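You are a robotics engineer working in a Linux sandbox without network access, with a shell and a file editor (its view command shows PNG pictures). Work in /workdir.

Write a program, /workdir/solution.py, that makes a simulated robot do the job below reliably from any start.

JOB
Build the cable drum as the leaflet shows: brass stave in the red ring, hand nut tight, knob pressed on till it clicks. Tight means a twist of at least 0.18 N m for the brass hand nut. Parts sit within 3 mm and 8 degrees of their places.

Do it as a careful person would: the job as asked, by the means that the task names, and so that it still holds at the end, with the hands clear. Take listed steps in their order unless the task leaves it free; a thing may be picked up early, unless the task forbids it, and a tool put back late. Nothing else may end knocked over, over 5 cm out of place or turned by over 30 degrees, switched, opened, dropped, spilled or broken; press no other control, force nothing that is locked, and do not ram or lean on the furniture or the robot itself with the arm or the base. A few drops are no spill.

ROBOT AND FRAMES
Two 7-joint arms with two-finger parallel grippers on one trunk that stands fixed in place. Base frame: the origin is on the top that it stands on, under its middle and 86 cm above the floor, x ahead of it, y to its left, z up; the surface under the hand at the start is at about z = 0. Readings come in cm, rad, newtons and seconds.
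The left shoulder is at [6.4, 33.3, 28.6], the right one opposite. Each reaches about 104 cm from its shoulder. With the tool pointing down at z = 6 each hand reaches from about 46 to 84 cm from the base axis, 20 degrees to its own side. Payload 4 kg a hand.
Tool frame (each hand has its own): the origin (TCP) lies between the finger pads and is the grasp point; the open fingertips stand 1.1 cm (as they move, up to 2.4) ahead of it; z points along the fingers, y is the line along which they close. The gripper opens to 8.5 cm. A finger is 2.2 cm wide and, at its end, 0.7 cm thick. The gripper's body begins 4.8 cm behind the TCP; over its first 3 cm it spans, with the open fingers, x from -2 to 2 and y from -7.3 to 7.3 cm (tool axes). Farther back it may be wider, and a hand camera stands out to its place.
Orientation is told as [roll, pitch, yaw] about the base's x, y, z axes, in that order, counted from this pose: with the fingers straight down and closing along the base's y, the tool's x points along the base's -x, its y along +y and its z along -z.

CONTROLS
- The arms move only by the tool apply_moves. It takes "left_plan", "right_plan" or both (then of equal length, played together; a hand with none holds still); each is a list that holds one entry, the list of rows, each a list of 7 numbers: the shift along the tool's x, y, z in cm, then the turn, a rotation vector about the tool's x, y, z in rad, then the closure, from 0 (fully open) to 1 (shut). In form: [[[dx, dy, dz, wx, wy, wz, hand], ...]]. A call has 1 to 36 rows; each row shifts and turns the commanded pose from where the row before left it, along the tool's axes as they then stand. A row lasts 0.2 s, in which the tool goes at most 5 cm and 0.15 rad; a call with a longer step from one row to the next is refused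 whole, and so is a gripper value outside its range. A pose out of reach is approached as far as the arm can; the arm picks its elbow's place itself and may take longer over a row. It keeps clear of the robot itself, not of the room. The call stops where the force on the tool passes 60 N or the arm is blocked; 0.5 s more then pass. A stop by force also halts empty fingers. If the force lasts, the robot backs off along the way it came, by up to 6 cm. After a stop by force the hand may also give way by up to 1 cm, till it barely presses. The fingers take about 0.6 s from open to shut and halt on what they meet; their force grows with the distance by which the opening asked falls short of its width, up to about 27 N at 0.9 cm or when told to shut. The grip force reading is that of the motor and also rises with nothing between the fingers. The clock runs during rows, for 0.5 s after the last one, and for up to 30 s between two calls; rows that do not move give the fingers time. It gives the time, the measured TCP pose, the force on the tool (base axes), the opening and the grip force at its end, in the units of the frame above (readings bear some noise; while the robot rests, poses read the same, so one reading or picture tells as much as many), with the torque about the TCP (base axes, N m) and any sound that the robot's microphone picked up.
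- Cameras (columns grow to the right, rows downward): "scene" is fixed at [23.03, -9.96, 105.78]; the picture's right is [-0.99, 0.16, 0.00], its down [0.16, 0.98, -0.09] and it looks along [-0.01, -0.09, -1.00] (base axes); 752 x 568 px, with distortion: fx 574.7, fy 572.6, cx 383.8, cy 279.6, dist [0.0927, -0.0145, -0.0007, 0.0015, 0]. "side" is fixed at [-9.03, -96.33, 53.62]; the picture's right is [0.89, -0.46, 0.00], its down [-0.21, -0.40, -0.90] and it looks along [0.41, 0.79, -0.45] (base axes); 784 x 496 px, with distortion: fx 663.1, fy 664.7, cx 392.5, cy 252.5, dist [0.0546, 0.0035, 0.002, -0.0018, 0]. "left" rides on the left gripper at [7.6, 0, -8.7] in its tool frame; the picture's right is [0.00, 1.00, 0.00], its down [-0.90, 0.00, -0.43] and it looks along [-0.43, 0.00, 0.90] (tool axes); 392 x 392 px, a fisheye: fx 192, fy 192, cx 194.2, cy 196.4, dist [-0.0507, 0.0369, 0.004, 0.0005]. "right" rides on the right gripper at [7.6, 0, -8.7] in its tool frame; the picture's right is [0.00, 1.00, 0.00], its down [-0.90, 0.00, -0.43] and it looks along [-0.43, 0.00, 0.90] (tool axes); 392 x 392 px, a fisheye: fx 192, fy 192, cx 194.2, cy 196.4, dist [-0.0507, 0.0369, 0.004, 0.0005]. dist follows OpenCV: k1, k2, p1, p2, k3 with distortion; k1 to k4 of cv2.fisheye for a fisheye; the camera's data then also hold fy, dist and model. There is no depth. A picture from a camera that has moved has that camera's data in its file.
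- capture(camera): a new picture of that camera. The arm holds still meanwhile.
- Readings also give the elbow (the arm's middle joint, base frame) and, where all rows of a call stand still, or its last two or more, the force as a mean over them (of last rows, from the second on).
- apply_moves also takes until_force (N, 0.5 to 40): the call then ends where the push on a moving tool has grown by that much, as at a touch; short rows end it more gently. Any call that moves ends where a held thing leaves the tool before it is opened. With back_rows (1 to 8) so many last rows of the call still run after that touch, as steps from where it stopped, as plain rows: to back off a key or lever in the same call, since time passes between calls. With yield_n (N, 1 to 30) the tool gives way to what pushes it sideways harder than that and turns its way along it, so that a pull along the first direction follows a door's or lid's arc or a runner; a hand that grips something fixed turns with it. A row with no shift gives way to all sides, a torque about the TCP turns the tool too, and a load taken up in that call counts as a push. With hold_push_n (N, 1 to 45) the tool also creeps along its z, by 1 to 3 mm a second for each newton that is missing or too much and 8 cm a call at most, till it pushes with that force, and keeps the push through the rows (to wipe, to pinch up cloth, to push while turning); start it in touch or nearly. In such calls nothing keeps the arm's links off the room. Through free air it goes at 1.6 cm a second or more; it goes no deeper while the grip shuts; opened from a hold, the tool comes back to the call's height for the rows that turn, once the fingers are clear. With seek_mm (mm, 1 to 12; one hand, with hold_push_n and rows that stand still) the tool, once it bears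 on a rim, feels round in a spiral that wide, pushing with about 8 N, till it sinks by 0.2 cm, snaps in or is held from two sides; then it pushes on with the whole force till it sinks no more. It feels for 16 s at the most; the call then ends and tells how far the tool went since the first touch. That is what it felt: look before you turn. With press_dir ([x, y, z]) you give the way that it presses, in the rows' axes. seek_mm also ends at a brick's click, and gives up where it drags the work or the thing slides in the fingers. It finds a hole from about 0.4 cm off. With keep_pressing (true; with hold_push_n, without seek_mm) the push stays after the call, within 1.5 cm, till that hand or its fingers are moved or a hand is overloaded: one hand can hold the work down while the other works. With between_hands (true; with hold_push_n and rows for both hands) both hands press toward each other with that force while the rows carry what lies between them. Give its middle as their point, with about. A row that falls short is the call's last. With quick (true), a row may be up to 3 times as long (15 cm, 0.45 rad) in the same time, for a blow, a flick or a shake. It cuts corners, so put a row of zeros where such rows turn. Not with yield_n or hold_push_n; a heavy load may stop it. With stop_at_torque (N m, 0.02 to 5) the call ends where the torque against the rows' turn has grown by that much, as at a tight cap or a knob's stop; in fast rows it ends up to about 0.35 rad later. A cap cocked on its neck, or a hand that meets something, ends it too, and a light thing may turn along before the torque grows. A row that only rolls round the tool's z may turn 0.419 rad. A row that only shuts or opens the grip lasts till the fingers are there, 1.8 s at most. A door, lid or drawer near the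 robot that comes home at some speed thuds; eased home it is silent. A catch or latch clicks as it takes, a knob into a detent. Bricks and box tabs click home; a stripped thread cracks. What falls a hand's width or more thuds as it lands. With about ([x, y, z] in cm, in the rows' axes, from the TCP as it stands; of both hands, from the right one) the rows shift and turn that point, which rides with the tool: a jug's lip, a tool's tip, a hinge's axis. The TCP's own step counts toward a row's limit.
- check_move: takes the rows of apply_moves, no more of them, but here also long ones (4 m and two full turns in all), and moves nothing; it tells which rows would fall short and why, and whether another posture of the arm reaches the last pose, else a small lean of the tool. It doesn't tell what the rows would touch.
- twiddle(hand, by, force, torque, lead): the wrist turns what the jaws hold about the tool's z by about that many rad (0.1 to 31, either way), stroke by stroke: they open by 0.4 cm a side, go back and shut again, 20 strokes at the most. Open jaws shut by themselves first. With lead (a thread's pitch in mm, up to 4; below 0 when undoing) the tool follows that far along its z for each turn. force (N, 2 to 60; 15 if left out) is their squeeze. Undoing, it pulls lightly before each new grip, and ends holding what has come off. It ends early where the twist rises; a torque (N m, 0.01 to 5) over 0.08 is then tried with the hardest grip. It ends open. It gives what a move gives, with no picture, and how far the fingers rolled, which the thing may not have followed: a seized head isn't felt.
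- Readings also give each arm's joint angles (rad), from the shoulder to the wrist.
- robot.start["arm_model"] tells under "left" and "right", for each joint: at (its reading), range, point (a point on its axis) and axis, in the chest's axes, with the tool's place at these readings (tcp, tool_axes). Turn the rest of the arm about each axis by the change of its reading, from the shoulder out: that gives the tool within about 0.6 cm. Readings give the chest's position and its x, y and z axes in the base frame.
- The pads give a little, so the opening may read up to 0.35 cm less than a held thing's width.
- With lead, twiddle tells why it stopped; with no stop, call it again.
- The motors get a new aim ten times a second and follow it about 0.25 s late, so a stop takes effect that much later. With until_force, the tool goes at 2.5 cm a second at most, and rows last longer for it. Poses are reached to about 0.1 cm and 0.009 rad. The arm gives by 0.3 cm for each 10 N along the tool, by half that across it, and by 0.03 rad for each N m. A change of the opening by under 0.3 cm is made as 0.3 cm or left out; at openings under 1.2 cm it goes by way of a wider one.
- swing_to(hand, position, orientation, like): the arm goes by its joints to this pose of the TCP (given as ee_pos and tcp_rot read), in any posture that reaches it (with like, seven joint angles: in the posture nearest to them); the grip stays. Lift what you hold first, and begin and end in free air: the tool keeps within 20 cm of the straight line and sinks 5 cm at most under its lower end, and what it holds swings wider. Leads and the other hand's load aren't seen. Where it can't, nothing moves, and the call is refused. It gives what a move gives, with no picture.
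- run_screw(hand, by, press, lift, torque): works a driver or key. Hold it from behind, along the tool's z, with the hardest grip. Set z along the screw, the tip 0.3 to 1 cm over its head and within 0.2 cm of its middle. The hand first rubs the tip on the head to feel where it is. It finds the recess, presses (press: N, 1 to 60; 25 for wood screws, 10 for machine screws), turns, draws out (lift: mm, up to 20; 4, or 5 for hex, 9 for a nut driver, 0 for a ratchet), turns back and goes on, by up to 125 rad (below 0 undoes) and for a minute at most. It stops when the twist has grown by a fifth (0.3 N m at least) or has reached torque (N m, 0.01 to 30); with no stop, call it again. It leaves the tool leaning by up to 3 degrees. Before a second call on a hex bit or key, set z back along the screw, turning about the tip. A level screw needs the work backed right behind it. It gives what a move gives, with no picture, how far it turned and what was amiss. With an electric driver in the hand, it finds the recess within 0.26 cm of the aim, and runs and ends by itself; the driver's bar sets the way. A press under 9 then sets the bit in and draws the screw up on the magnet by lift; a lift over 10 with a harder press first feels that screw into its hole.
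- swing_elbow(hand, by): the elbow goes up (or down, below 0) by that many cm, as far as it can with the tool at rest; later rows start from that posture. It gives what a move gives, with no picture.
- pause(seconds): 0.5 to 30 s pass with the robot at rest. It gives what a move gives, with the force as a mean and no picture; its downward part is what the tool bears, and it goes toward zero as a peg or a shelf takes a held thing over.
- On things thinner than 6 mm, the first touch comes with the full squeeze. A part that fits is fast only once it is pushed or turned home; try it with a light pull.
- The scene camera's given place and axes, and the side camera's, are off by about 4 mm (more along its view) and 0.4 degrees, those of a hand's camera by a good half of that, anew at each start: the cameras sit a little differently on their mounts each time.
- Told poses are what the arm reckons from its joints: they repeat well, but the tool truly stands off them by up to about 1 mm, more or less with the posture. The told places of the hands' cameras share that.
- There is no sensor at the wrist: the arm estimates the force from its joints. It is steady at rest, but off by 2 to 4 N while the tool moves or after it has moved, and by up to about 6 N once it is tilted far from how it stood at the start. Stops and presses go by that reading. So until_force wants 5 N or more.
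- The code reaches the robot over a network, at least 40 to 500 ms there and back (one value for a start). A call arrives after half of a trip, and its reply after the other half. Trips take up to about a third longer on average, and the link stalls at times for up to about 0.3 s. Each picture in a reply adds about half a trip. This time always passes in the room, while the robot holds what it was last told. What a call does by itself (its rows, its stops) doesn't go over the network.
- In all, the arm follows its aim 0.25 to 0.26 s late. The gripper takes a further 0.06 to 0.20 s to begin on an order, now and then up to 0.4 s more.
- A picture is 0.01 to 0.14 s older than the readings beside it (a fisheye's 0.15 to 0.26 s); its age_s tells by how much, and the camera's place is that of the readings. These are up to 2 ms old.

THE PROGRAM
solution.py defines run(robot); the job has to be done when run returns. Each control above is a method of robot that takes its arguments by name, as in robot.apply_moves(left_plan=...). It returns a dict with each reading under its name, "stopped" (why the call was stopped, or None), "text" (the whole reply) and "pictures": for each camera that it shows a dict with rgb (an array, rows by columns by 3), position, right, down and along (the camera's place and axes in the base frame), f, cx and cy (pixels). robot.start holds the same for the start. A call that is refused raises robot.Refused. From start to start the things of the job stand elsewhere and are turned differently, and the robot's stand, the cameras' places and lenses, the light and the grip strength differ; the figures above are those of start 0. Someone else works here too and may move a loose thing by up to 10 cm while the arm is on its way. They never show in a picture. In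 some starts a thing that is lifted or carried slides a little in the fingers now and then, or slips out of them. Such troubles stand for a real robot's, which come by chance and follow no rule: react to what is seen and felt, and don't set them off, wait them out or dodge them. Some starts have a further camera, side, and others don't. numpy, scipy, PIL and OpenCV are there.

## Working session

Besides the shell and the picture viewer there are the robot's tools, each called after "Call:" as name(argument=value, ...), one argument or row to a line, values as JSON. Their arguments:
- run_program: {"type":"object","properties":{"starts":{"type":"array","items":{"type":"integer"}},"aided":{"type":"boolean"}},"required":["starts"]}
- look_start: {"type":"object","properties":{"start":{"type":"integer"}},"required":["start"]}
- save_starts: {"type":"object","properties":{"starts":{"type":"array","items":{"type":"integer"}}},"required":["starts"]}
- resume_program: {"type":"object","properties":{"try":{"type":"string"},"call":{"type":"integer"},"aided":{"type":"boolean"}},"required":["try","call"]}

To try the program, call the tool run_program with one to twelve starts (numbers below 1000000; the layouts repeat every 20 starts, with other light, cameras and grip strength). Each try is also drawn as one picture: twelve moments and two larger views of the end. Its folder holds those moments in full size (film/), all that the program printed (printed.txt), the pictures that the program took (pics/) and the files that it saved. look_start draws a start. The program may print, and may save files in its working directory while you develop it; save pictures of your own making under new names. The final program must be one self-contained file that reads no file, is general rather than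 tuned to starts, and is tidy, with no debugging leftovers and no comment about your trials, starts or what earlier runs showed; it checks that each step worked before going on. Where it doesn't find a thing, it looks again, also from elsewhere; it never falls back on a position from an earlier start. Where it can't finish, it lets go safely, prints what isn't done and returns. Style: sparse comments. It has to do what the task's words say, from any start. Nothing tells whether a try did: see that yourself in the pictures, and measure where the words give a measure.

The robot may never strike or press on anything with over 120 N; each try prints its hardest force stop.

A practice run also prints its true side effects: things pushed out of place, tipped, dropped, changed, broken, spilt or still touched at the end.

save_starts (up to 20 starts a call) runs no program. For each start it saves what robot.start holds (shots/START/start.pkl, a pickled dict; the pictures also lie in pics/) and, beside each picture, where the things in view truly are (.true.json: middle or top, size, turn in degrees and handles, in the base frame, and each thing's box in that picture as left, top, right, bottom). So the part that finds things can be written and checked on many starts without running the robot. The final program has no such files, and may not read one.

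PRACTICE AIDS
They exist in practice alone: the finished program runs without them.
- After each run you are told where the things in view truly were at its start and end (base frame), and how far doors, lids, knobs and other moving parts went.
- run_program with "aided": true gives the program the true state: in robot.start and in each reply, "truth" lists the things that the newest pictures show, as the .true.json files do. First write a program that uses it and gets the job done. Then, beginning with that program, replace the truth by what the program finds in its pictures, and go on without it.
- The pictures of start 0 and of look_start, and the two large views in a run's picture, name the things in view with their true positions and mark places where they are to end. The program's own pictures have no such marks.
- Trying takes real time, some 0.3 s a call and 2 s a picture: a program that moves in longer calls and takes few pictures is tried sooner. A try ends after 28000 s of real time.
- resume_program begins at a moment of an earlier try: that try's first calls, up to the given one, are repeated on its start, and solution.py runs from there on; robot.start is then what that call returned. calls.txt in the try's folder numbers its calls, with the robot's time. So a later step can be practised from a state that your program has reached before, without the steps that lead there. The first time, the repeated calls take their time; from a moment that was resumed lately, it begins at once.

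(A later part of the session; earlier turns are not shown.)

Call:
run_program(
  starts=[1,2,7,13],
)

```text
start 1: the program ran to its end; ended at 60 s after 33 calls; force stops 0; side effects: none; picture: runs/006_start1/film.png
truly, at the start (base frame, cm): flanged drum shaft middle [31.8, 26.1, 7.4], turned -145.0 degrees; brass stave middle [47.2, 38.1, 4.5], turned -131.0 degrees; silver stave middle [43.4, 33.7, 4.5], turned -131.0 degrees; silver stave middle [46.5, 46.4, 4.5], turned -131.0 degrees; silver stave middle [42.7, 42.1, 4.5], turned -131.0 degrees; silver stave middle [38.9, 37.7, 4.5], turned -131.0 degrees; silver stave middle [51.0, 42.5, 4.5], turned -131.0 degrees; long sleeve middle [28.4, 16.4, 1.3], turned -40.0 degrees; top flange middle [53.4, 22.3, 2.1], turned 38.0 degrees; red ball bearing middle [12.8, -9.3, 0.5], turned 167.0 degrees; blue collar middle [14.2, -2.2, 1.2], turned -86.0 degrees; drum sprocket middle [20.5, 9.7, 1.7], turned -130.0 degrees; orange crank arm middle [24.9, -6.5, 2.5], turned -93.0 degrees; thick washer middle [15.1, 3.1, 2.0], turned -130.0 degrees; brass hand nut middle [7.2, 6.2, 1.8], turned -7.0 degrees; black crank knob middle [28.3, 7.8, 2.8], turned -3.0 degrees
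truly, at the end (base frame, cm): flanged drum shaft middle [31.8, 26.1, 7.4], turned -145.0 degrees; brass stave middle [47.2, 38.1, 4.5], turned -131.0 degrees; silver stave middle [43.4, 33.7, 4.5], turned -131.0 degrees; silver stave middle [46.5, 46.4, 4.5], turned -131.0 degrees; silver stave middle [42.7, 42.1, 4.5], turned -131.0 degrees; silver stave middle [38.9, 37.7, 4.5], turned -131.0 degrees; silver stave middle [51.0, 42.5, 4.5], turned -131.0 degrees; long sleeve middle [28.4, 16.4, 1.3], turned -40.0 degrees; top flange middle [53.4, 22.3, 2.1], turned 38.0 degrees; red ball bearing middle [12.8, -9.3, 0.5], turned 167.0 degrees; blue collar middle [14.2, -2.2, 1.2], turned -86.0 degrees; drum sprocket middle [20.5, 9.7, 1.7], turned -130.0 degrees; orange crank arm middle [24.9, -6.5, 2.5], turned -93.0 degrees; thick washer middle [15.1, 3.1, 2.0], turned -130.0 degrees; brass hand nut middle [7.2, 6.2, 1.8], turned -7.0 degrees; black crank knob middle [28.3, 7.8, 2.8], turned -3.0 degrees
[ 3.183e+01  2.615e+01 -1.000e-02] -146.7 0.59 [-0.14 -0.1   0.18] [ 0.0004  0.0011 -0.0011]
calls 33 sim [59.5] real 66 robot 60 clock 15:59:05

start 2: the program ran to its end; ended at 63 s after 33 calls; force stops 0; side effects: none; picture: runs/006_start2/film.png
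truly, at the start (base frame, cm): flanged drum shaft middle [32.6, 28.6, 7.4], turned -130.0 degrees; brass stave middle [51.3, 40.1, 4.5], turned -128.0 degrees; silver stave middle [47.8, 35.5, 4.5], turned -128.0 degrees; silver stave middle [50.1, 48.3, 4.5], turned -128.0 degrees; silver stave middle [46.6, 43.8, 4.5], turned -128.0 degrees; silver stave middle [43.0, 39.2, 4.5], turned -128.0 degrees; silver stave middle [54.9, 44.7, 4.5], turned -128.0 degrees; long sleeve middle [23.0, 26.8, 1.3], turned -11.0 degrees; top flange middle [58.3, 24.8, 2.1], turned 144.0 degrees; red ball bearing middle [17.9, 15.3, 1.5], turned -137.0 degrees; blue collar middle [12.5, 8.9, 1.7], turned -160.0 degrees; drum sprocket middle [30.1, 14.3, 1.7], turned 138.0 degrees; orange crank arm middle [23.2, -3.0, 2.5], turned 66.0 degrees; thick washer middle [18.4, 6.8, 2.0], turned -137.0 degrees; brass hand nut middle [12.9, -0.2, 0.8], turned -78.0 degrees; black crank knob middle [37.3, 7.6, 2.8], turned -25.0 degrees
truly, at the end (base frame, cm): flanged drum shaft middle [32.6, 28.6, 7.4], turned -130.0 degrees; brass stave middle [51.3, 40.1, 4.5], turned -128.0 degrees; silver stave middle [47.8, 35.5, 4.5], turned -128.0 degrees; silver stave middle [50.1, 48.3, 4.5], turned -128.0 degrees; silver stave middle [46.6, 43.8, 4.5], turned -128.0 degrees; silver stave middle [43.0, 39.2, 4.5], turned -128.0 degrees; silver stave middle [54.9, 44.7, 4.5], turned -128.0 degrees; long sleeve middle [23.0, 26.8, 1.3], turned -11.0 degrees; top flange middle [58.3, 24.8, 2.1], turned 144.0 degrees; red ball bearing middle [17.9, 15.3, 1.5], turned -137.0 degrees; blue collar middle [12.5, 8.9, 1.7], turned -160.0 degrees; drum sprocket middle [30.1, 14.3, 1.7], turned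 138.0 degrees; orange crank arm middle [23.2, -3.0, 2.5], turned 66.0 degrees; thick washer middle [18.4, 6.8, 2.0], turned -137.0 degrees; brass hand nut middle [12.9, -0.2, 0.8], turned -78.0 degrees; black crank knob middle [37.3, 7.6, 2.8], turned -25.0 degrees
[32.51 28.56 -0.  ] -131.1 0.69 [ 0.02 -0.14  0.19] [ 0.0013 -0.0016  0.0071]
calls 33 sim [61.4] real 68 robot 63 clock 15:59:05

start 7: the program ran to its end; ended at 55 s after 33 calls; force stops 0; side effects: none; picture: runs/006_start7/film.png
truly, at the start (base frame, cm): flanged drum shaft middle [30.5, -15.9, 7.4], turned -178.0 degrees; brass stave middle [30.7, 3.7, 4.5], turned -92.0 degrees; silver stave middle [30.5, -2.1, 4.5], turned -92.0 degrees; silver stave middle [24.9, 9.7, 4.5], turned -92.0 degrees; silver stave middle [24.7, 3.9, 4.5], turned -92.0 degrees; silver stave middle [24.5, -1.9, 4.5], turned -92.0 degrees; silver stave middle [30.9, 9.5, 4.5], turned -92.0 degrees; long sleeve middle [23.4, -26.5, 1.3], turned -170.0 degrees; top flange middle [40.2, 3.4, 2.1], turned -92.0 degrees; red ball bearing middle [19.5, -46.4, 1.5], turned -53.0 degrees; blue collar middle [34.7, -48.1, 1.2], turned -119.0 degrees; drum sprocket middle [22.6, -37.9, 1.7], turned 170.0 degrees; orange crank arm middle [40.5, -42.5, 2.9], turned -48.0 degrees; thick washer middle [27.8, -44.5, 2.0], turned -79.0 degrees; brass hand nut middle [26.4, -50.3, 0.8], turned -137.0 degrees; black crank knob middle [26.5, -25.7, 1.5], turned 10.0 degrees
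truly, at the end (base frame, cm): flanged drum shaft middle [30.5, -15.9, 7.4], turned -178.0 degrees; brass stave middle [30.7, 3.7, 4.5], turned -92.0 degrees; silver stave middle [30.5, -2.1, 4.5], turned -92.0 degrees; silver stave middle [24.9, 9.7, 4.5], turned -92.0 degrees; silver stave middle [24.7, 3.9, 4.5], turned -92.0 degrees; silver stave middle [24.5, -1.9, 4.5], turned -92.0 degrees; silver stave middle [30.9, 9.5, 4.5], turned -92.0 degrees; long sleeve middle [23.4, -26.5, 1.3], turned -170.0 degrees; top flange middle [40.2, 3.4, 2.1], turned -92.0 degrees; red ball bearing middle [19.5, -46.4, 1.5], turned -53.0 degrees; blue collar middle [34.7, -48.1, 1.2], turned -119.0 degrees; drum sprocket middle [22.6, -37.9, 1.7], turned 170.0 degrees; orange crank arm middle [40.5, -42.5, 2.9], turned -48.0 degrees; thick washer middle [27.8, -44.5, 2.0], turned -79.0 degrees; brass hand nut middle [26.4, -50.3, 0.8], turned -137.0 degrees; black crank knob middle [26.5, -25.7, 1.5], turned 10.0 degrees
[ 3.048e+01 -1.587e+01  1.000e-02] -177.8 0.7 [-0.12 -0.17 -0.38] [-0.0036  0.0037  0.0032]
calls 33 sim [54.7] real 56 robot 51 clock 15:59:03

start 13: the program ran to its end; ended at 63 s after 33 calls; force stops 0; side effects: none; picture: runs/006_start13/film.png
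truly, at the start (base frame, cm): flanged drum shaft middle [36.1, 26.7, 7.4], turned 146.0 degrees; brass stave middle [50.2, 39.6, 4.5], turned -135.0 degrees; silver stave middle [46.0, 35.5, 4.5], turned -135.0 degrees; silver stave middle [50.1, 47.9, 4.5], turned -135.0 degrees; silver stave middle [45.9, 43.9, 4.5], turned -135.0 degrees; silver stave middle [41.8, 39.8, 4.5], turned -135.0 degrees; silver stave middle [54.3, 43.7, 4.5], turned -135.0 degrees; long sleeve middle [27.0, 23.9, 1.3], turned 136.0 degrees; top flange middle [58.9, 24.8, 2.1], turned -54.0 degrees; red ball bearing middle [12.7, 11.8, 1.5], turned -49.0 degrees; blue collar middle [12.3, 3.1, 0.7], turned -43.0 degrees; drum sprocket middle [25.2, 12.3, 1.7], turned -135.0 degrees; orange crank arm middle [33.0, 1.8, 3.3], turned -135.0 degrees; thick washer middle [19.2, 6.3, 2.0], turned -135.0 degrees; brass hand nut middle [28.3, -4.5, 1.8], turned -163.0 degrees; black crank knob middle [33.2, 19.5, 1.8], turned 134.0 degrees
truly, at the end (base frame, cm): flanged drum shaft middle [36.1, 26.7, 7.4], turned 146.0 degrees; brass stave middle [50.2, 39.6, 4.5], turned -135.0 degrees; silver stave middle [46.0, 35.5, 4.5], turned -135.0 degrees; silver stave middle [50.1, 47.9, 4.5], turned -135.0 degrees; silver stave middle [45.9, 43.9, 4.5], turned -135.0 degrees; silver stave middle [41.8, 39.8, 4.5], turned -135.0 degrees; silver stave middle [54.3, 43.7, 4.5], turned -135.0 degrees; long sleeve middle [27.0, 23.9, 1.3], turned 136.0 degrees; top flange middle [58.9, 24.8, 2.1], turned -54.0 degrees; red ball bearing middle [12.7, 11.8, 1.5], turned -49.0 degrees; blue collar middle [12.3, 3.1, 0.7], turned -43.0 degrees; drum sprocket middle [25.2, 12.3, 1.7], turned -135.0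 degrees; orange crank arm middle [33.0, 1.8, 3.3], turned -135.0 degrees; thick washer middle [19.2, 6.3, 2.0], turned -135.0 degrees; brass hand nut middle [28.3, -4.5, 1.8], turned -163.0 degrees; black crank knob middle [33.2, 19.5, 1.8], turned 134.0 degrees
[36.11 26.75 -0.  ] 145.7 0.76 [ 0.34 -0.09  0.74] [0.0009 0.002  0.0044]
calls 33 sim [61.9] real 68 robot 62 clock 15:59:04
```

```bash
cd /workdir; ls runs; tail -n 3 runs/*/printed.txt | tail -n 20 | cut -c1-250
```

```text
002_start1
003_start0
004_start0
005_start0
006_start1
006_start13
006_start2
006_start7
==> runs/005_start0/printed.txt <==
109.5 l [28.01, -15.04, 24.92] [0.0, -0.001, 1.572] F [0.3, -2.4, 1.1] T [0.3, 0.21, -0.17] gap 0.0 20.1 q [1.082, 0.571, -0.099, 1.265, 0.056, 1.309, 0.387]  
113.3 l [28.08, -15.1, 25.13] [0.009, 0.002, -0.005] F [-0.4, -1.2, 1.8] T [-0.02, 0.02, 0.0] gap 2.6 0.0 q [0.894, 0.618, -0.457, 1.241, 0.267, 1.351, 1.812]  
115.3 l [28.05, -15.1, 25.09] [0.01, 0.002, -0.003] F [-0.4, -1.5, 2.0] T [-0.04, -0.03, 0.08] gap 8.52 0.2 q [0.894, 0.618, -0.456, 1.241, 0.265, 1.351, 1.808]  

==> runs/006_start1/printed.txt <==
[ 3.183e+01  2.615e+01 -1.000e-02] -146.7 0.59 [-0.14 -0.1   0.18] [ 0.0004  0.0011 -0.0011]
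calls 33 sim [59.5] real 66 robot 60 clock 15:59:05

==> runs/006_start13/printed.txt <==
[36.11 26.75 -0.  ] 145.7 0.76 [ 0.34 -0.09  0.74] [0.0009 0.002  0.0044]
calls 33 sim [61.9] real 68 robot 62 clock 15:59:04

==> runs/006_start2/printed.txt <==
[32.51 28.56 -0.  ] -131.1 0.69 [ 0.02 -0.14  0.19] [ 0.0013 -0.0016  0.0071]
calls 33 sim [61.4] real 68 robot 63 clock 15:59:05

==> runs/006_start7/printed.txt <==
[ 3.048e+01 -1.587e+01  1.000e-02] -177.8 0.7 [-0.12 -0.17 -0.38] [-0.0036  0.0037  0.0032]
calls 33 sim [54.7] real 56 robot 51 clock 15:59:03
```

Call:
run_program(
  starts=[0,3,4,5,6,8,9,10,11,12,14,15],
)

```text
start 0: the program ran to its end; ended at 59 s after 31 calls; force stops 0; side effects: none; picture: runs/007_start0/film.png
truly, at the start (base frame, cm): flanged drum shaft middle [32.2, -15.1, 7.4], turned 31.0 degrees; brass stave middle [28.6, 4.5, 4.5], turned -90.0 degrees; silver stave middle [28.6, -1.3, 4.5], turned -90.0 degrees; silver stave middle [22.6, 10.3, 4.5], turned -90.0 degrees; silver stave middle [22.6, 4.5, 4.5], turned -90.0 degrees; silver stave middle [22.6, -1.3, 4.5], turned -90.0 degrees; silver stave middle [28.6, 10.3, 4.5], turned -90.0 degrees; long sleeve middle [22.6, -30.7, 3.5], turned -90.0 degrees; top flange middle [38.1, 4.5, 2.1], turned -90.0 degrees; red ball bearing middle [26.1, -47.4, 0.5], turned 111.0 degrees; blue collar middle [22.5, -36.1, 1.7], turned 70.0 degrees; drum sprocket middle [29.1, -33.5, 1.7], turned -90.0 degrees; orange crank arm middle [37.1, -49.9, 1.5], turned 47.0 degrees; thick washer middle [29.1, -42.0, 2.0], turned -90.0 degrees; brass hand nut middle [35.6, -40.5, 1.8], turned 90.0 degrees; black crank knob middle [40.2, -29.1, 2.8], turned 59.0 degrees
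truly, at the end (base frame, cm): flanged drum shaft middle [32.2, -15.1, 7.4], turned 31.0 degrees; brass stave middle [28.6, 4.5, 4.5], turned -90.0 degrees; silver stave middle [28.6, -1.3, 4.5], turned -90.0 degrees; silver stave middle [22.6, 10.3, 4.5], turned -90.0 degrees; silver stave middle [22.6, 4.5, 4.5], turned -90.0 degrees; silver stave middle [22.6, -1.3, 4.5], turned -90.0 degrees; silver stave middle [28.6, 10.3, 4.5], turned -90.0 degrees; long sleeve middle [22.6, -30.7, 3.5], turned -90.0 degrees; top flange middle [38.1, 4.5, 2.1], turned -90.0 degrees; red ball bearing middle [26.1, -47.4, 0.5], turned 111.0 degrees; blue collar middle [22.5, -36.1, 1.7], turned 70.0 degrees; drum sprocket middle [29.1, -33.5, 1.7], turned -90.0 degrees; orange crank arm middle [37.1, -49.9, 1.5], turned 47.0 degrees; thick washer middle [29.1, -42.0, 2.0], turned -90.0 degrees; brass hand nut middle [35.6, -40.5, 1.8], turned 90.0 degrees; black crank knob middle [40.2, -29.1, 2.8], turned 59.0 degrees
[ 32.24 -15.07  -0.  ] 30.9 0.7 [-0.12 -0.    0.38] [-0.0028  0.0009  0.0007]
calls 31 sim [58.3] real 76 robot 70 clock 16:00:43

start 3: the program ran to its end; ended at 54 s after 31 calls; force stops 0; side effects: none; picture: runs/007_start3/film.png
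truly, at the start (base frame, cm): flanged drum shaft middle [36.9, 19.3, 7.4], turned -127.0 degrees; brass stave middle [49.1, 35.2, 4.5], turned -133.0 degrees; silver stave middle [45.1, 31.0, 4.5], turned -133.0 degrees; silver stave middle [48.7, 43.5, 4.5], turned -133.0 degrees; silver stave middle [44.7, 39.3, 4.5], turned -133.0 degrees; silver stave middle [40.7, 35.1, 4.5], turned -133.0 degrees; silver stave middle [53.0, 39.4, 4.5], turned -133.0 degrees; long sleeve middle [17.2, 23.6, 1.3], turned 5.0 degrees; top flange middle [62.7, 31.9, 2.1], turned 44.0 degrees; red ball bearing middle [10.6, 11.7, 1.3], turned -86.0 degrees; blue collar middle [9.1, 0.2, 0.7], turned 172.0 degrees; drum sprocket middle [22.9, 8.4, 1.7], turned -65.0 degrees; orange crank arm middle [16.4, -2.4, 2.5], turned -121.0 degrees; thick washer middle [15.4, 1.2, 2.0], turned -132.0 degrees; brass hand nut middle [21.6, -7.6, 1.8], turned 176.0 degrees; black crank knob middle [43.6, 7.7, 1.5], turned -100.0 degrees
truly, at the end (base frame, cm): flanged drum shaft middle [36.9, 19.3, 7.4], turned -127.0 degrees; brass stave middle [49.1, 35.2, 4.5], turned -133.0 degrees; silver stave middle [45.1, 31.0, 4.5], turned -133.0 degrees; silver stave middle [48.7, 43.5, 4.5], turned -133.0 degrees; silver stave middle [44.7, 39.3, 4.5], turned -133.0 degrees; silver stave middle [40.7, 35.1, 4.5], turned -133.0 degrees; silver stave middle [53.0, 39.4, 4.5], turned -133.0 degrees; long sleeve middle [17.2, 23.6, 1.3], turned 5.0 degrees; top flange middle [62.7, 31.9, 2.1], turned 44.0 degrees; red ball bearing middle [10.6, 11.7, 1.3], turned -86.0 degrees; blue collar middle [9.1, 0.2, 0.7], turned 172.0 degrees; drum sprocket middle [22.9, 8.4, 1.7], turned -65.0 degrees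; orange crank arm middle [16.4, -2.4, 2.5], turned -121.0 degrees; thick washer middle [15.4, 1.2, 2.0], turned -132.0 degrees; brass hand nut middle [21.6, -7.6, 1.8], turned 176.0 degrees; black crank knob middle [43.6, 7.7, 1.5], turned -100.0 degrees
[36.94 19.29 -0.  ] -126.6 0.76 [ 0.06  0.08 -0.18] [-0.005   0.002  -0.0039]
calls 31 sim [53.2] real 75 robot 69 clock 16:00:43

start 4: the program ran to its end; ended at 55 s after 31 calls; force stops 0; side effects: none; picture: runs/007_start4/film.png
truly, at the start (base frame, cm): flanged drum shaft middle [35.4, 28.1, 7.4], turned -126.0 degrees; brass stave middle [49.8, 42.4, 4.5], turned -126.0 degrees; silver stave middle [46.4, 37.7, 4.5], turned -126.0 degrees; silver stave middle [48.3, 50.6, 4.5], turned -126.0 degrees; silver stave middle [44.9, 45.9, 4.5], turned -126.0 degrees; silver stave middle [41.5, 41.2, 4.5], turned -126.0 degrees; silver stave middle [53.2, 47.1, 4.5], turned -126.0 degrees; long sleeve middle [21.6, 19.6, 3.5], turned -133.0 degrees; top flange middle [57.5, 36.8, 2.1], turned -126.0 degrees; red ball bearing middle [21.1, -0.9, 1.3], turned 70.0 degrees; blue collar middle [32.3, 1.3, 1.7], turned 85.0 degrees; drum sprocket middle [24.4, 13.1, 1.7], turned -133.0 degrees; orange crank arm middle [15.5, 17.2, 2.5], turned 132.0 degrees; thick washer middle [18.6, 6.9, 2.0], turned -133.0 degrees; brass hand nut middle [11.7, 1.0, 0.8], turned -174.0 degrees; black crank knob middle [40.1, 16.0, 1.5], turned -83.0 degrees
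truly, at the end (base frame, cm): flanged drum shaft middle [35.4, 28.1, 7.4], turned -126.0 degrees; brass stave middle [49.8, 42.4, 4.5], turned -126.0 degrees; silver stave middle [46.4, 37.7, 4.5], turned -126.0 degrees; silver stave middle [48.3, 50.6, 4.5], turned -126.0 degrees; silver stave middle [44.9, 45.9, 4.5], turned -126.0 degrees; silver stave middle [41.5, 41.2, 4.5], turned -126.0 degrees; silver stave middle [53.2, 47.1, 4.5], turned -126.0 degrees; long sleeve middle [21.6, 19.6, 3.5], turned -133.0 degrees; top flange middle [57.5, 36.8, 2.1], turned -126.0 degrees; red ball bearing middle [21.1, -0.9, 1.3], turned 70.0 degrees; blue collar middle [32.3, 1.3, 1.7], turned 85.0 degrees; drum sprocket middle [24.4, 13.1, 1.7], turned -133.0 degrees; orange crank arm middle [15.5, 17.2, 2.5], turned 132.0 degrees; thick washer middle [18.6, 6.9, 2.0], turned -133.0 degrees; brass hand nut middle [11.7, 1.0, 0.8], turned -174.0 degrees; black crank knob middle [40.1, 16.0, 1.5], turned -83.0 degrees
[35.4  28.05  0.  ] -126.3 0.74 [-0.04 -0.16  0.2 ] [-0.0006  0.0034 -0.0016]
calls 31 sim [54.3] real 77 robot 71 clock 16:00:43

start 5: the program ran to its end; ended at 60 s after 32 calls; force stops 0; side effects: none; picture: runs/007_start5/film.png
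truly, at the start (base frame, cm): flanged drum shaft middle [41.2, 22.4, 7.4], turned 33.0 degrees; brass stave middle [49.0, 41.5, 4.5], turned -130.0 degrees; silver stave middle [45.3, 37.1, 4.5], turned -130.0 degrees; silver stave middle [48.2, 49.8, 4.5], turned -130.0 degrees; silver stave middle [44.5, 45.4, 4.5], turned -130.0 degrees; silver stave middle [40.7, 41.0, 4.5], turned -130.0 degrees; silver stave middle [52.8, 45.9, 4.5], turned -130.0 degrees; long sleeve middle [22.2, 23.1, 3.5], turned -96.0 degrees; top flange middle [56.3, 35.3, 2.1], turned -130.0 degrees; red ball bearing middle [18.1, -7.9, 0.5], turned 166.0 degrees; blue collar middle [10.7, 4.0, 0.7], turned -73.0 degrees; drum sprocket middle [26.7, 19.7, 1.7], turned 137.0 degrees; orange crank arm middle [27.9, -1.9, 2.8], turned -156.0 degrees; thick washer middle [18.2, 8.3, 2.0], turned -132.0 degrees; brass hand nut middle [26.8, 9.0, 1.8], turned 35.0 degrees; black crank knob middle [35.9, -1.2, 1.5], turned -162.0 degrees
truly, at the end (base frame, cm): flanged drum shaft middle [41.2, 22.4, 7.4], turned 33.0 degrees; brass stave middle [49.0, 41.5, 4.5], turned -130.0 degrees; silver stave middle [45.3, 37.1, 4.5], turned -130.0 degrees; silver stave middle [48.2, 49.8, 4.5], turned -130.0 degrees; silver stave middle [44.5, 45.4, 4.5], turned -130.0 degrees; silver stave middle [40.7, 41.0, 4.5], turned -130.0 degrees; silver stave middle [52.8, 45.9, 4.5], turned -130.0 degrees; long sleeve middle [22.2, 23.1, 3.5], turned -96.0 degrees; top flange middle [56.3, 35.3, 2.1], turned -130.0 degrees; red ball bearing middle [18.1, -7.9, 0.5], turned 166.0 degrees; blue collar middle [10.7, 4.0, 0.7], turned -73.0 degrees; drum sprocket middle [26.7, 19.7, 1.7], turned 137.0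 degrees; orange crank arm middle [27.9, -1.9, 2.8], turned -156.0 degrees; thick washer middle [18.2, 8.3, 2.0], turned -132.0 degrees; brass hand nut middle [26.8, 9.0, 1.8], turned 35.0 degrees; black crank knob middle [35.9, -1.2, 1.5], turned -162.0 degrees
[40.41 22.97 -0.  ] 33.6 0.25 [-0.09  0.14 -0.23] [ 0.0103  0.0076 -0.0178]
calls 32 sim [58.5] real 75 robot 71 clock 16:00:59

start 6: the program ran to its end; ended at 64 s after 32 calls; force stops 0; side effects: none; picture: runs/007_start6/film.png
truly, at the start (base frame, cm): flanged drum shaft middle [34.6, 27.2, 7.4], turned 142.0 degrees; brass stave middle [52.8, 39.9, 4.5], turned -138.0 degrees; silver stave middle [48.5, 36.0, 4.5], turned -138.0 degrees; silver stave middle [53.1, 48.2, 4.5], turned -138.0 degrees; silver stave middle [48.8, 44.3, 4.5], turned -138.0 degrees; silver stave middle [44.5, 40.4, 4.5], turned -138.0 degrees; silver stave middle [57.1, 43.8, 4.5], turned -138.0 degrees; long sleeve middle [19.6, 20.8, 3.5], turned 133.0 degrees; top flange middle [56.4, 24.0, 2.1], turned 130.0 degrees; red ball bearing middle [7.1, 6.5, 0.5], turned -17.0 degrees; blue collar middle [24.7, -4.7, 1.7], turned 86.0 degrees; drum sprocket middle [24.9, 12.6, 1.7], turned -138.0 degrees; orange crank arm middle [32.1, 1.6, 3.3], turned 45.0 degrees; thick washer middle [18.6, 6.9, 2.0], turned -138.0 degrees; brass hand nut middle [24.1, 3.1, 1.8], turned 42.0 degrees; black crank knob middle [31.5, 13.0, 2.8], turned -141.0 degrees
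truly, at the end (base frame, cm): flanged drum shaft middle [34.6, 27.2, 7.4], turned 142.0 degrees; brass stave middle [52.8, 39.9, 4.5], turned -138.0 degrees; silver stave middle [48.5, 36.0, 4.5], turned -138.0 degrees; silver stave middle [53.1, 48.2, 4.5], turned -138.0 degrees; silver stave middle [48.8, 44.3, 4.5], turned -138.0 degrees; silver stave middle [44.5, 40.4, 4.5], turned -138.0 degrees; silver stave middle [57.1, 43.8, 4.5], turned -138.0 degrees; long sleeve middle [19.6, 20.8, 3.5], turned 133.0 degrees; top flange middle [56.4, 24.0, 2.1], turned 130.0 degrees; red ball bearing middle [7.1, 6.5, 0.5], turned -17.0 degrees; blue collar middle [24.7, -4.7, 1.7], turned 86.0 degrees; drum sprocket middle [24.9, 12.6, 1.7], turned -138.0 degrees; orange crank arm middle [32.1, 1.6, 3.3], turned 45.0 degrees; thick washer middle [18.6, 6.9, 2.0], turned -138.0 degrees; brass hand nut middle [24.1, 3.1, 1.8], turned 42.0 degrees; black crank knob middle [31.5, 13.0, 2.8], turned -141.0 degrees
[34.55 27.23  0.  ] 141.3 0.71 [-0.1   0.04 -0.35] [-0.0044 -0.0013 -0.0014]
calls 32 sim [62.1] real 85 robot 81 clock 16:01:16

start 8: the program ran to its end; ended at 52 s after 31 calls; force stops 0; side effects: none; picture: runs/007_start8/film.png
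truly, at the start (base frame, cm): flanged drum shaft middle [31.3, 29.9, 7.4], turned 76.0 degrees; brass stave middle [54.1, 39.6, 4.5], turned -130.0 degrees; silver stave middle [50.4, 35.2, 4.5], turned -130.0 degrees; silver stave middle [53.3, 47.9, 4.5], turned -130.0 degrees; silver stave middle [49.6, 43.5, 4.5], turned -130.0 degrees; silver stave middle [45.8, 39.0, 4.5], turned -130.0 degrees; silver stave middle [57.9, 44.0, 4.5], turned -130.0 degrees; long sleeve middle [23.7, 20.7, 3.5], turned -31.0 degrees; top flange middle [57.6, 27.3, 2.1], turned 147.0 degrees; red ball bearing middle [23.5, -2.3, 1.5], turned -98.0 degrees; blue collar middle [13.3, 12.2, 1.7], turned 104.0 degrees; drum sprocket middle [26.3, 13.9, 1.7], turned -126.0 degrees; orange crank arm middle [33.0, 1.8, 3.3], turned -135.0 degrees; thick washer middle [19.2, 6.3, 2.0], turned -135.0 degrees; brass hand nut middle [16.2, 2.7, 1.0], turned 20.0 degrees; black crank knob middle [30.2, 6.7, 2.8], turned -81.0 degrees
truly, at the end (base frame, cm): flanged drum shaft middle [31.3, 29.9, 7.4], turned 76.0 degrees; brass stave middle [54.1, 39.6, 4.5], turned -130.0 degrees; silver stave middle [50.4, 35.2, 4.5], turned -130.0 degrees; silver stave middle [53.3, 47.9, 4.5], turned -130.0 degrees; silver stave middle [49.6, 43.5, 4.5], turned -130.0 degrees; silver stave middle [45.8, 39.0, 4.5], turned -130.0 degrees; silver stave middle [57.9, 44.0, 4.5], turned -130.0 degrees; long sleeve middle [23.7, 20.7, 3.5], turned -31.0 degrees; top flange middle [57.6, 27.3, 2.1], turned 147.0 degrees; red ball bearing middle [23.5, -2.3, 1.5], turned -98.0 degrees; blue collar middle [13.3, 12.2, 1.7], turned 104.0 degrees; drum sprocket middle [26.3, 13.9, 1.7], turned -126.0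 degrees; orange crank arm middle [33.0, 1.8, 3.3], turned -135.0 degrees; thick washer middle [19.2, 6.3, 2.0], turned -135.0 degrees; brass hand nut middle [16.2, 2.7, 1.0], turned 20.0 degrees; black crank knob middle [30.2, 6.7, 2.8], turned -81.0 degrees
[ 3.133e+01  2.990e+01 -1.000e-02] 75.8 0.72 [-0.28  0.28 -0.03] [ 0.003   0.0004 -0.0028]
calls 31 sim [51.8] real 70 robot 65 clock 16:00:58

start 9: the program ran to its end; ended at 62 s after 33 calls; force stops 0; side effects: none; picture: runs/007_start9/film.png
truly, at the start (base frame, cm): flanged drum shaft middle [34.0, 28.0, 7.4], turned 82.0 degrees; brass stave middle [49.8, 41.7, 4.5], turned -133.0 degrees; silver stave middle [45.9, 37.5, 4.5], turned -133.0 degrees; silver stave middle [49.3, 50.1, 4.5], turned -133.0 degrees; silver stave middle [45.4, 45.8, 4.5], turned -133.0 degrees; silver stave middle [41.5, 41.5, 4.5], turned -133.0 degrees; silver stave middle [53.7, 46.0, 4.5], turned -133.0 degrees; long sleeve middle [22.6, 18.9, 3.5], turned -135.0 degrees; top flange middle [57.7, 24.5, 1.9], turned -42.0 degrees; red ball bearing middle [18.5, 14.8, 1.5], turned -135.0 degrees; blue collar middle [33.3, -3.4, 1.3], turned 39.0 degrees; drum sprocket middle [25.2, 12.3, 1.7], turned -135.0 degrees; orange crank arm middle [18.2, -1.5, 1.5], turned -64.0 degrees; thick washer middle [19.2, 6.3, 2.0], turned -135.0 degrees; brass hand nut middle [29.0, 5.5, 1.8], turned -132.0 degrees; black crank knob middle [36.5, 7.2, 2.8], turned -32.0 degrees
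truly, at the end (base frame, cm): flanged drum shaft middle [34.0, 28.0, 7.4], turned 82.0 degrees; brass stave middle [49.8, 41.7, 4.5], turned -133.0 degrees; silver stave middle [45.9, 37.5, 4.5], turned -133.0 degrees; silver stave middle [49.3, 50.1, 4.5], turned -133.0 degrees; silver stave middle [45.4, 45.8, 4.5], turned -133.0 degrees; silver stave middle [41.5, 41.5, 4.5], turned -133.0 degrees; silver stave middle [53.7, 46.0, 4.5], turned -133.0 degrees; long sleeve middle [22.6, 18.9, 3.5], turned -135.0 degrees; top flange middle [57.7, 24.5, 1.9], turned -42.0 degrees; red ball bearing middle [18.5, 14.8, 1.5], turned -135.0 degrees; blue collar middle [33.3, -3.4, 1.3], turned 39.0 degrees; drum sprocket middle [25.2, 12.3, 1.7], turned -135.0 degrees; orange crank arm middle [18.2, -1.5, 1.5], turned -64.0 degrees; thick washer middle [19.2, 6.3, 2.0], turned -135.0 degrees; brass hand nut middle [29.0, 5.5, 1.8], turned -132.0 degrees; black crank knob middle [36.5, 7.2, 2.8], turned -32.0 degrees
[33.58 27.99 -0.  ] 81.2 0.42 [ 0.05 -0.18 -0.23] [-0.0095  0.002  -0.0073]
calls 33 sim [61.1] real 79 robot 76 clock 16:01:13

start 10: the program ran to its end; ended at 63 s after 33 calls; force stops 0; side effects: none; picture: runs/007_start10/film.png
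truly, at the start (base frame, cm): flanged drum shaft middle [31.1, 28.9, 7.4], turned 56.0 degrees; brass stave middle [49.3, 38.2, 4.5], turned -136.0 degrees; silver stave middle [45.2, 34.2, 4.5], turned -136.0 degrees; silver stave middle [49.3, 46.6, 4.5], turned -136.0 degrees; silver stave middle [45.1, 42.5, 4.5], turned -136.0 degrees; silver stave middle [41.0, 38.5, 4.5], turned -136.0 degrees; silver stave middle [53.5, 42.3, 4.5], turned -136.0 degrees; long sleeve middle [19.4, 26.1, 1.3], turned 43.0 degrees; top flange middle [57.7, 24.5, 2.1], turned -68.0 degrees; red ball bearing middle [16.4, 13.3, 1.5], turned -122.0 degrees; blue collar middle [10.5, 11.4, 1.7], turned -32.0 degrees; drum sprocket middle [25.2, 12.3, 1.7], turned -135.0 degrees; orange crank arm middle [21.0, -3.1, 1.5], turned -44.0 degrees; thick washer middle [19.2, 6.3, 2.0], turned -135.0 degrees; brass hand nut middle [11.7, 4.4, 0.8], turned -31.0 degrees; black crank knob middle [41.2, 6.1, 1.8], turned -83.0 degrees
truly, at the end (base frame, cm): flanged drum shaft middle [31.1, 28.9, 7.4], turned 56.0 degrees; brass stave middle [49.3, 38.2, 4.5], turned -136.0 degrees; silver stave middle [45.2, 34.2, 4.5], turned -136.0 degrees; silver stave middle [49.3, 46.6, 4.5], turned -136.0 degrees; silver stave middle [45.1, 42.5, 4.5], turned -136.0 degrees; silver stave middle [41.0, 38.5, 4.5], turned -136.0 degrees; silver stave middle [53.5, 42.3, 4.5], turned -136.0 degrees; long sleeve middle [19.4, 26.1, 1.3], turned 43.0 degrees; top flange middle [57.7, 24.5, 2.1], turned -68.0 degrees; red ball bearing middle [16.4, 13.3, 1.5], turned -122.0 degrees; blue collar middle [10.5, 11.4, 1.7], turned -32.0 degrees; drum sprocket middle [25.2, 12.3, 1.7], turned -135.0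 degrees; orange crank arm middle [21.0, -3.1, 1.5], turned -44.0 degrees; thick washer middle [19.2, 6.3, 2.0], turned -135.0 degrees; brass hand nut middle [11.7, 4.4, 0.8], turned -31.0 degrees; black crank knob middle [41.2, 6.1, 1.8], turned -83.0 degrees
[31.1  28.86 -0.  ] 56.6 0.69 [ 0.12 -0.11 -0.54] [-0.0013  0.0042 -0.0023]
calls 33 sim [61.3] real 86 robot 79 clock 16:00:42

start 11: the program ran to its end; ended at 52 s after 31 calls; force stops 0; side effects: none; picture: runs/007_start11/film.png
truly, at the start (base frame, cm): flanged drum shaft middle [31.9, -16.4, 7.4], turned -19.0 degrees; brass stave middle [28.6, 4.5, 4.5], turned -90.0 degrees; silver stave middle [28.6, -1.3, 4.5], turned -90.0 degrees; silver stave middle [22.7, 10.3, 4.5], turned -90.0 degrees; silver stave middle [22.6, 4.5, 4.5], turned -90.0 degrees; silver stave middle [22.6, -1.3, 4.5], turned -90.0 degrees; silver stave middle [28.7, 10.3, 4.5], turned -90.0 degrees; long sleeve middle [15.3, -25.6, 1.3], turned -114.0 degrees; top flange middle [38.1, 4.4, 2.1], turned -90.0 degrees; red ball bearing middle [38.0, -43.6, 1.5], turned -39.0 degrees; blue collar middle [29.9, -49.8, 0.7], turned 50.0 degrees; drum sprocket middle [29.1, -33.5, 1.7], turned -90.0 degrees; orange crank arm middle [42.9, -39.0, 3.3], turned -171.0 degrees; thick washer middle [29.1, -42.0, 2.0], turned -90.0 degrees; brass hand nut middle [19.0, -46.7, 1.0], turned -57.0 degrees; black crank knob middle [37.5, -28.0, 2.8], turned -79.0 degrees
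truly, at the end (base frame, cm): flanged drum shaft middle [31.9, -16.4, 7.4], turned -19.0 degrees; brass stave middle [28.6, 4.5, 4.5], turned -90.0 degrees; silver stave middle [28.6, -1.3, 4.5], turned -90.0 degrees; silver stave middle [22.7, 10.3, 4.5], turned -90.0 degrees; silver stave middle [22.6, 4.5, 4.5], turned -90.0 degrees; silver stave middle [22.6, -1.3, 4.5], turned -90.0 degrees; silver stave middle [28.7, 10.3, 4.5], turned -90.0 degrees; long sleeve middle [15.3, -25.6, 1.3], turned -114.0 degrees; top flange middle [38.1, 4.4, 2.1], turned -90.0 degrees; red ball bearing middle [38.0, -43.6, 1.5], turned -39.0 degrees; blue collar middle [29.9, -49.8, 0.7], turned 50.0 degrees; drum sprocket middle [29.1, -33.5, 1.7], turned -90.0 degrees; orange crank arm middle [42.9, -39.0, 3.3], turned -171.0 degrees; thick washer middle [29.1, -42.0, 2.0], turned -90.0 degrees; brass hand nut middle [19.0, -46.7, 1.0], turned -57.0 degrees; black crank knob middle [37.5, -28.0, 2.8], turned -79.0 degrees
[ 31.93 -16.38   0.  ] -19.0 0.74 [ 0.15  0.06 -0.08] [-0.0025 -0.0032  0.0078]
calls 31 sim [51.4] real 64 robot 61 clock 16:00:57

start 12: the program ran to its end; ended at 56 s after 31 calls; force stops 0; side effects: none; picture: runs/007_start12/film.png
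truly, at the start (base frame, cm): flanged drum shaft middle [38.5, 24.7, 7.4], turned -24.0 degrees; brass stave middle [51.5, 39.6, 4.5], turned -137.0 degrees; silver stave middle [47.3, 35.7, 4.5], turned -137.0 degrees; silver stave middle [51.7, 48.0, 4.5], turned -137.0 degrees; silver stave middle [47.4, 44.0, 4.5], turned -137.0 degrees; silver stave middle [43.2, 40.0, 4.5], turned -137.0 degrees; silver stave middle [55.8, 43.6, 4.5], turned -137.0 degrees; long sleeve middle [44.5, 7.3, 1.3], turned -62.0 degrees; top flange middle [58.0, 32.7, 2.1], turned -137.0 degrees; red ball bearing middle [10.3, 9.7, 1.4], turned 0.0 degrees; blue collar middle [21.8, -2.6, 1.3], turned 0.0 degrees; drum sprocket middle [25.2, 12.3, 1.7], turned -135.0 degrees; orange crank arm middle [16.0, 2.7, 1.9], turned 136.0 degrees; thick washer middle [19.2, 6.3, 2.0], turned -135.0 degrees; brass hand nut middle [28.7, 4.7, 1.8], turned 18.0 degrees; black crank knob middle [27.9, 17.9, 2.8], turned -10.0 degrees
truly, at the end (base frame, cm): flanged drum shaft middle [38.5, 24.7, 7.4], turned -24.0 degrees; brass stave middle [51.5, 39.6, 4.5], turned -137.0 degrees; silver stave middle [47.3, 35.7, 4.5], turned -137.0 degrees; silver stave middle [51.7, 48.0, 4.5], turned -137.0 degrees; silver stave middle [47.4, 44.0, 4.5], turned -137.0 degrees; silver stave middle [43.2, 40.0, 4.5], turned -137.0 degrees; silver stave middle [55.8, 43.6, 4.5], turned -137.0 degrees; long sleeve middle [44.5, 7.3, 1.3], turned -62.0 degrees; top flange middle [58.0, 32.7, 2.1], turned -137.0 degrees; red ball bearing middle [10.3, 9.7, 1.4], turned 0.0 degrees; blue collar middle [21.8, -2.6, 1.3], turned 0.0 degrees; drum sprocket middle [25.2, 12.3, 1.7], turned -135.0 degrees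; orange crank arm middle [16.0, 2.7, 1.9], turned 136.0 degrees; thick washer middle [19.2, 6.3, 2.0], turned -135.0 degrees; brass hand nut middle [28.7, 4.7, 1.8], turned 18.0 degrees; black crank knob middle [27.9, 17.9, 2.8], turned -10.0 degrees
[38.55 24.69  0.  ] -25.2 0.64 [0.11 0.03 0.05] [0.001  0.003  0.0009]
calls 31 sim [55.6] real 76 robot 73 clock 16:01:00

start 14: the program ran to its end; ended at 53 s after 32 calls; force stops 0; side effects: none; picture: runs/007_start14/film.png
truly, at the start (base frame, cm): flanged drum shaft middle [36.7, 25.0, 7.4], turned -55.0 degrees; brass stave middle [51.0, 42.0, 4.5], turned -132.0 degrees; silver stave middle [47.1, 37.6, 4.5], turned -132.0 degrees; silver stave middle [50.4, 50.3, 4.5], turned -132.0 degrees; silver stave middle [46.5, 46.0, 4.5], turned -132.0 degrees; silver stave middle [42.6, 41.6, 4.5], turned -132.0 degrees; silver stave middle [54.8, 46.3, 4.5], turned -132.0 degrees; long sleeve middle [21.8, 21.0, 3.5], turned 40.0 degrees; top flange middle [60.9, 28.9, 2.1], turned 132.0 degrees; red ball bearing middle [9.1, 2.4, 0.5], turned 13.0 degrees; blue collar middle [29.1, 5.4, 1.7], turned 138.0 degrees; drum sprocket middle [26.3, 11.5, 1.7], turned -133.0 degrees; orange crank arm middle [34.5, 1.3, 3.3], turned -133.0 degrees; thick washer middle [20.5, 5.3, 2.0], turned -133.0 degrees; brass hand nut middle [25.4, -5.3, 1.2], turned -176.0 degrees; black crank knob middle [26.6, 18.7, 2.8], turned -121.0 degrees
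truly, at the end (base frame, cm): flanged drum shaft middle [36.7, 25.0, 7.4], turned -55.0 degrees; brass stave middle [51.0, 42.0, 4.5], turned -132.0 degrees; silver stave middle [47.1, 37.6, 4.5], turned -132.0 degrees; silver stave middle [50.4, 50.3, 4.5], turned -132.0 degrees; silver stave middle [46.5, 46.0, 4.5], turned -132.0 degrees; silver stave middle [42.6, 41.6, 4.5], turned -132.0 degrees; silver stave middle [54.8, 46.3, 4.5], turned -132.0 degrees; long sleeve middle [21.8, 21.0, 3.5], turned 40.0 degrees; top flange middle [60.9, 28.9, 2.1], turned 132.0 degrees; red ball bearing middle [9.1, 2.4, 0.5], turned 13.0 degrees; blue collar middle [29.1, 5.4, 1.7], turned 138.0 degrees; drum sprocket middle [26.3, 11.5, 1.7], turned -133.0 degrees; orange crank arm middle [34.5, 1.3, 3.3], turned -133.0 degrees; thick washer middle [20.5, 5.3, 2.0], turned -133.0 degrees; brass hand nut middle [25.4, -5.3, 1.2], turned -176.0 degrees; black crank knob middle [26.6, 18.7, 2.8], turned -121.0 degrees
[36.76 24.95  0.  ] -53.3 0.58 [-0.15  0.16  0.77] [-0.0051 -0.0006 -0.0013]
calls 32 sim [52.7] real 70 robot 66 clock 16:01:17

start 15: the program ran to its end; ended at 63 s after 32 calls; force stops 0; side effects: none; picture: runs/007_start15/film.png
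truly, at the start (base frame, cm): flanged drum shaft middle [33.1, 28.8, 7.4], turned -40.0 degrees; brass stave middle [52.5, 40.2, 4.5], turned -132.0 degrees; silver stave middle [48.6, 35.9, 4.5], turned -132.0 degrees; silver stave middle [51.9, 48.6, 4.5], turned -132.0 degrees; silver stave middle [48.1, 44.3, 4.5], turned -132.0 degrees; silver stave middle [44.2, 40.0, 4.5], turned -132.0 degrees; silver stave middle [56.4, 44.5, 4.5], turned -132.0 degrees; long sleeve middle [24.1, 21.5, 3.5], turned 94.0 degrees; top flange middle [53.9, 27.0, 2.1], turned -130.0 degrees; red ball bearing middle [21.7, -1.3, 1.3], turned 30.0 degrees; blue collar middle [9.8, 10.2, 1.3], turned -43.0 degrees; drum sprocket middle [25.3, 13.3, 1.7], turned -137.0 degrees; orange crank arm middle [32.8, 2.5, 3.3], turned -137.0 degrees; thick washer middle [19.1, 7.5, 2.0], turned -137.0 degrees; brass hand nut middle [13.5, 3.0, 0.8], turned 156.0 degrees; black crank knob middle [31.2, 10.6, 2.8], turned 43.0 degrees
truly, at the end (base frame, cm): flanged drum shaft middle [33.1, 28.8, 7.4], turned -40.0 degrees; brass stave middle [52.5, 40.2, 4.5], turned -132.0 degrees; silver stave middle [48.6, 35.9, 4.5], turned -132.0 degrees; silver stave middle [51.9, 48.6, 4.5], turned -132.0 degrees; silver stave middle [48.1, 44.3, 4.5], turned -132.0 degrees; silver stave middle [44.2, 40.0, 4.5], turned -132.0 degrees; silver stave middle [56.4, 44.5, 4.5], turned -132.0 degrees; long sleeve middle [24.1, 21.5, 3.5], turned 94.0 degrees; top flange middle [53.9, 27.0, 2.1], turned -130.0 degrees; red ball bearing middle [21.7, -1.3, 1.3], turned 30.0 degrees; blue collar middle [9.8, 10.2, 1.3], turned -43.0 degrees; drum sprocket middle [25.3, 13.3, 1.7], turned -137.0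 degrees; orange crank arm middle [32.8, 2.5, 3.3], turned -137.0 degrees; thick washer middle [19.1, 7.5, 2.0], turned -137.0 degrees; brass hand nut middle [13.5, 3.0, 0.8], turned 156.0 degrees; black crank knob middle [31.2, 10.6, 2.8], turned 43.0 degrees
[32.97 28.82  0.  ] -41.3 0.63 [-0.07  0.01 -0.53] [-0.0025 -0.0016  0.0028]
calls 32 sim [61.5] real 79 robot 76 clock 16:01:18
```

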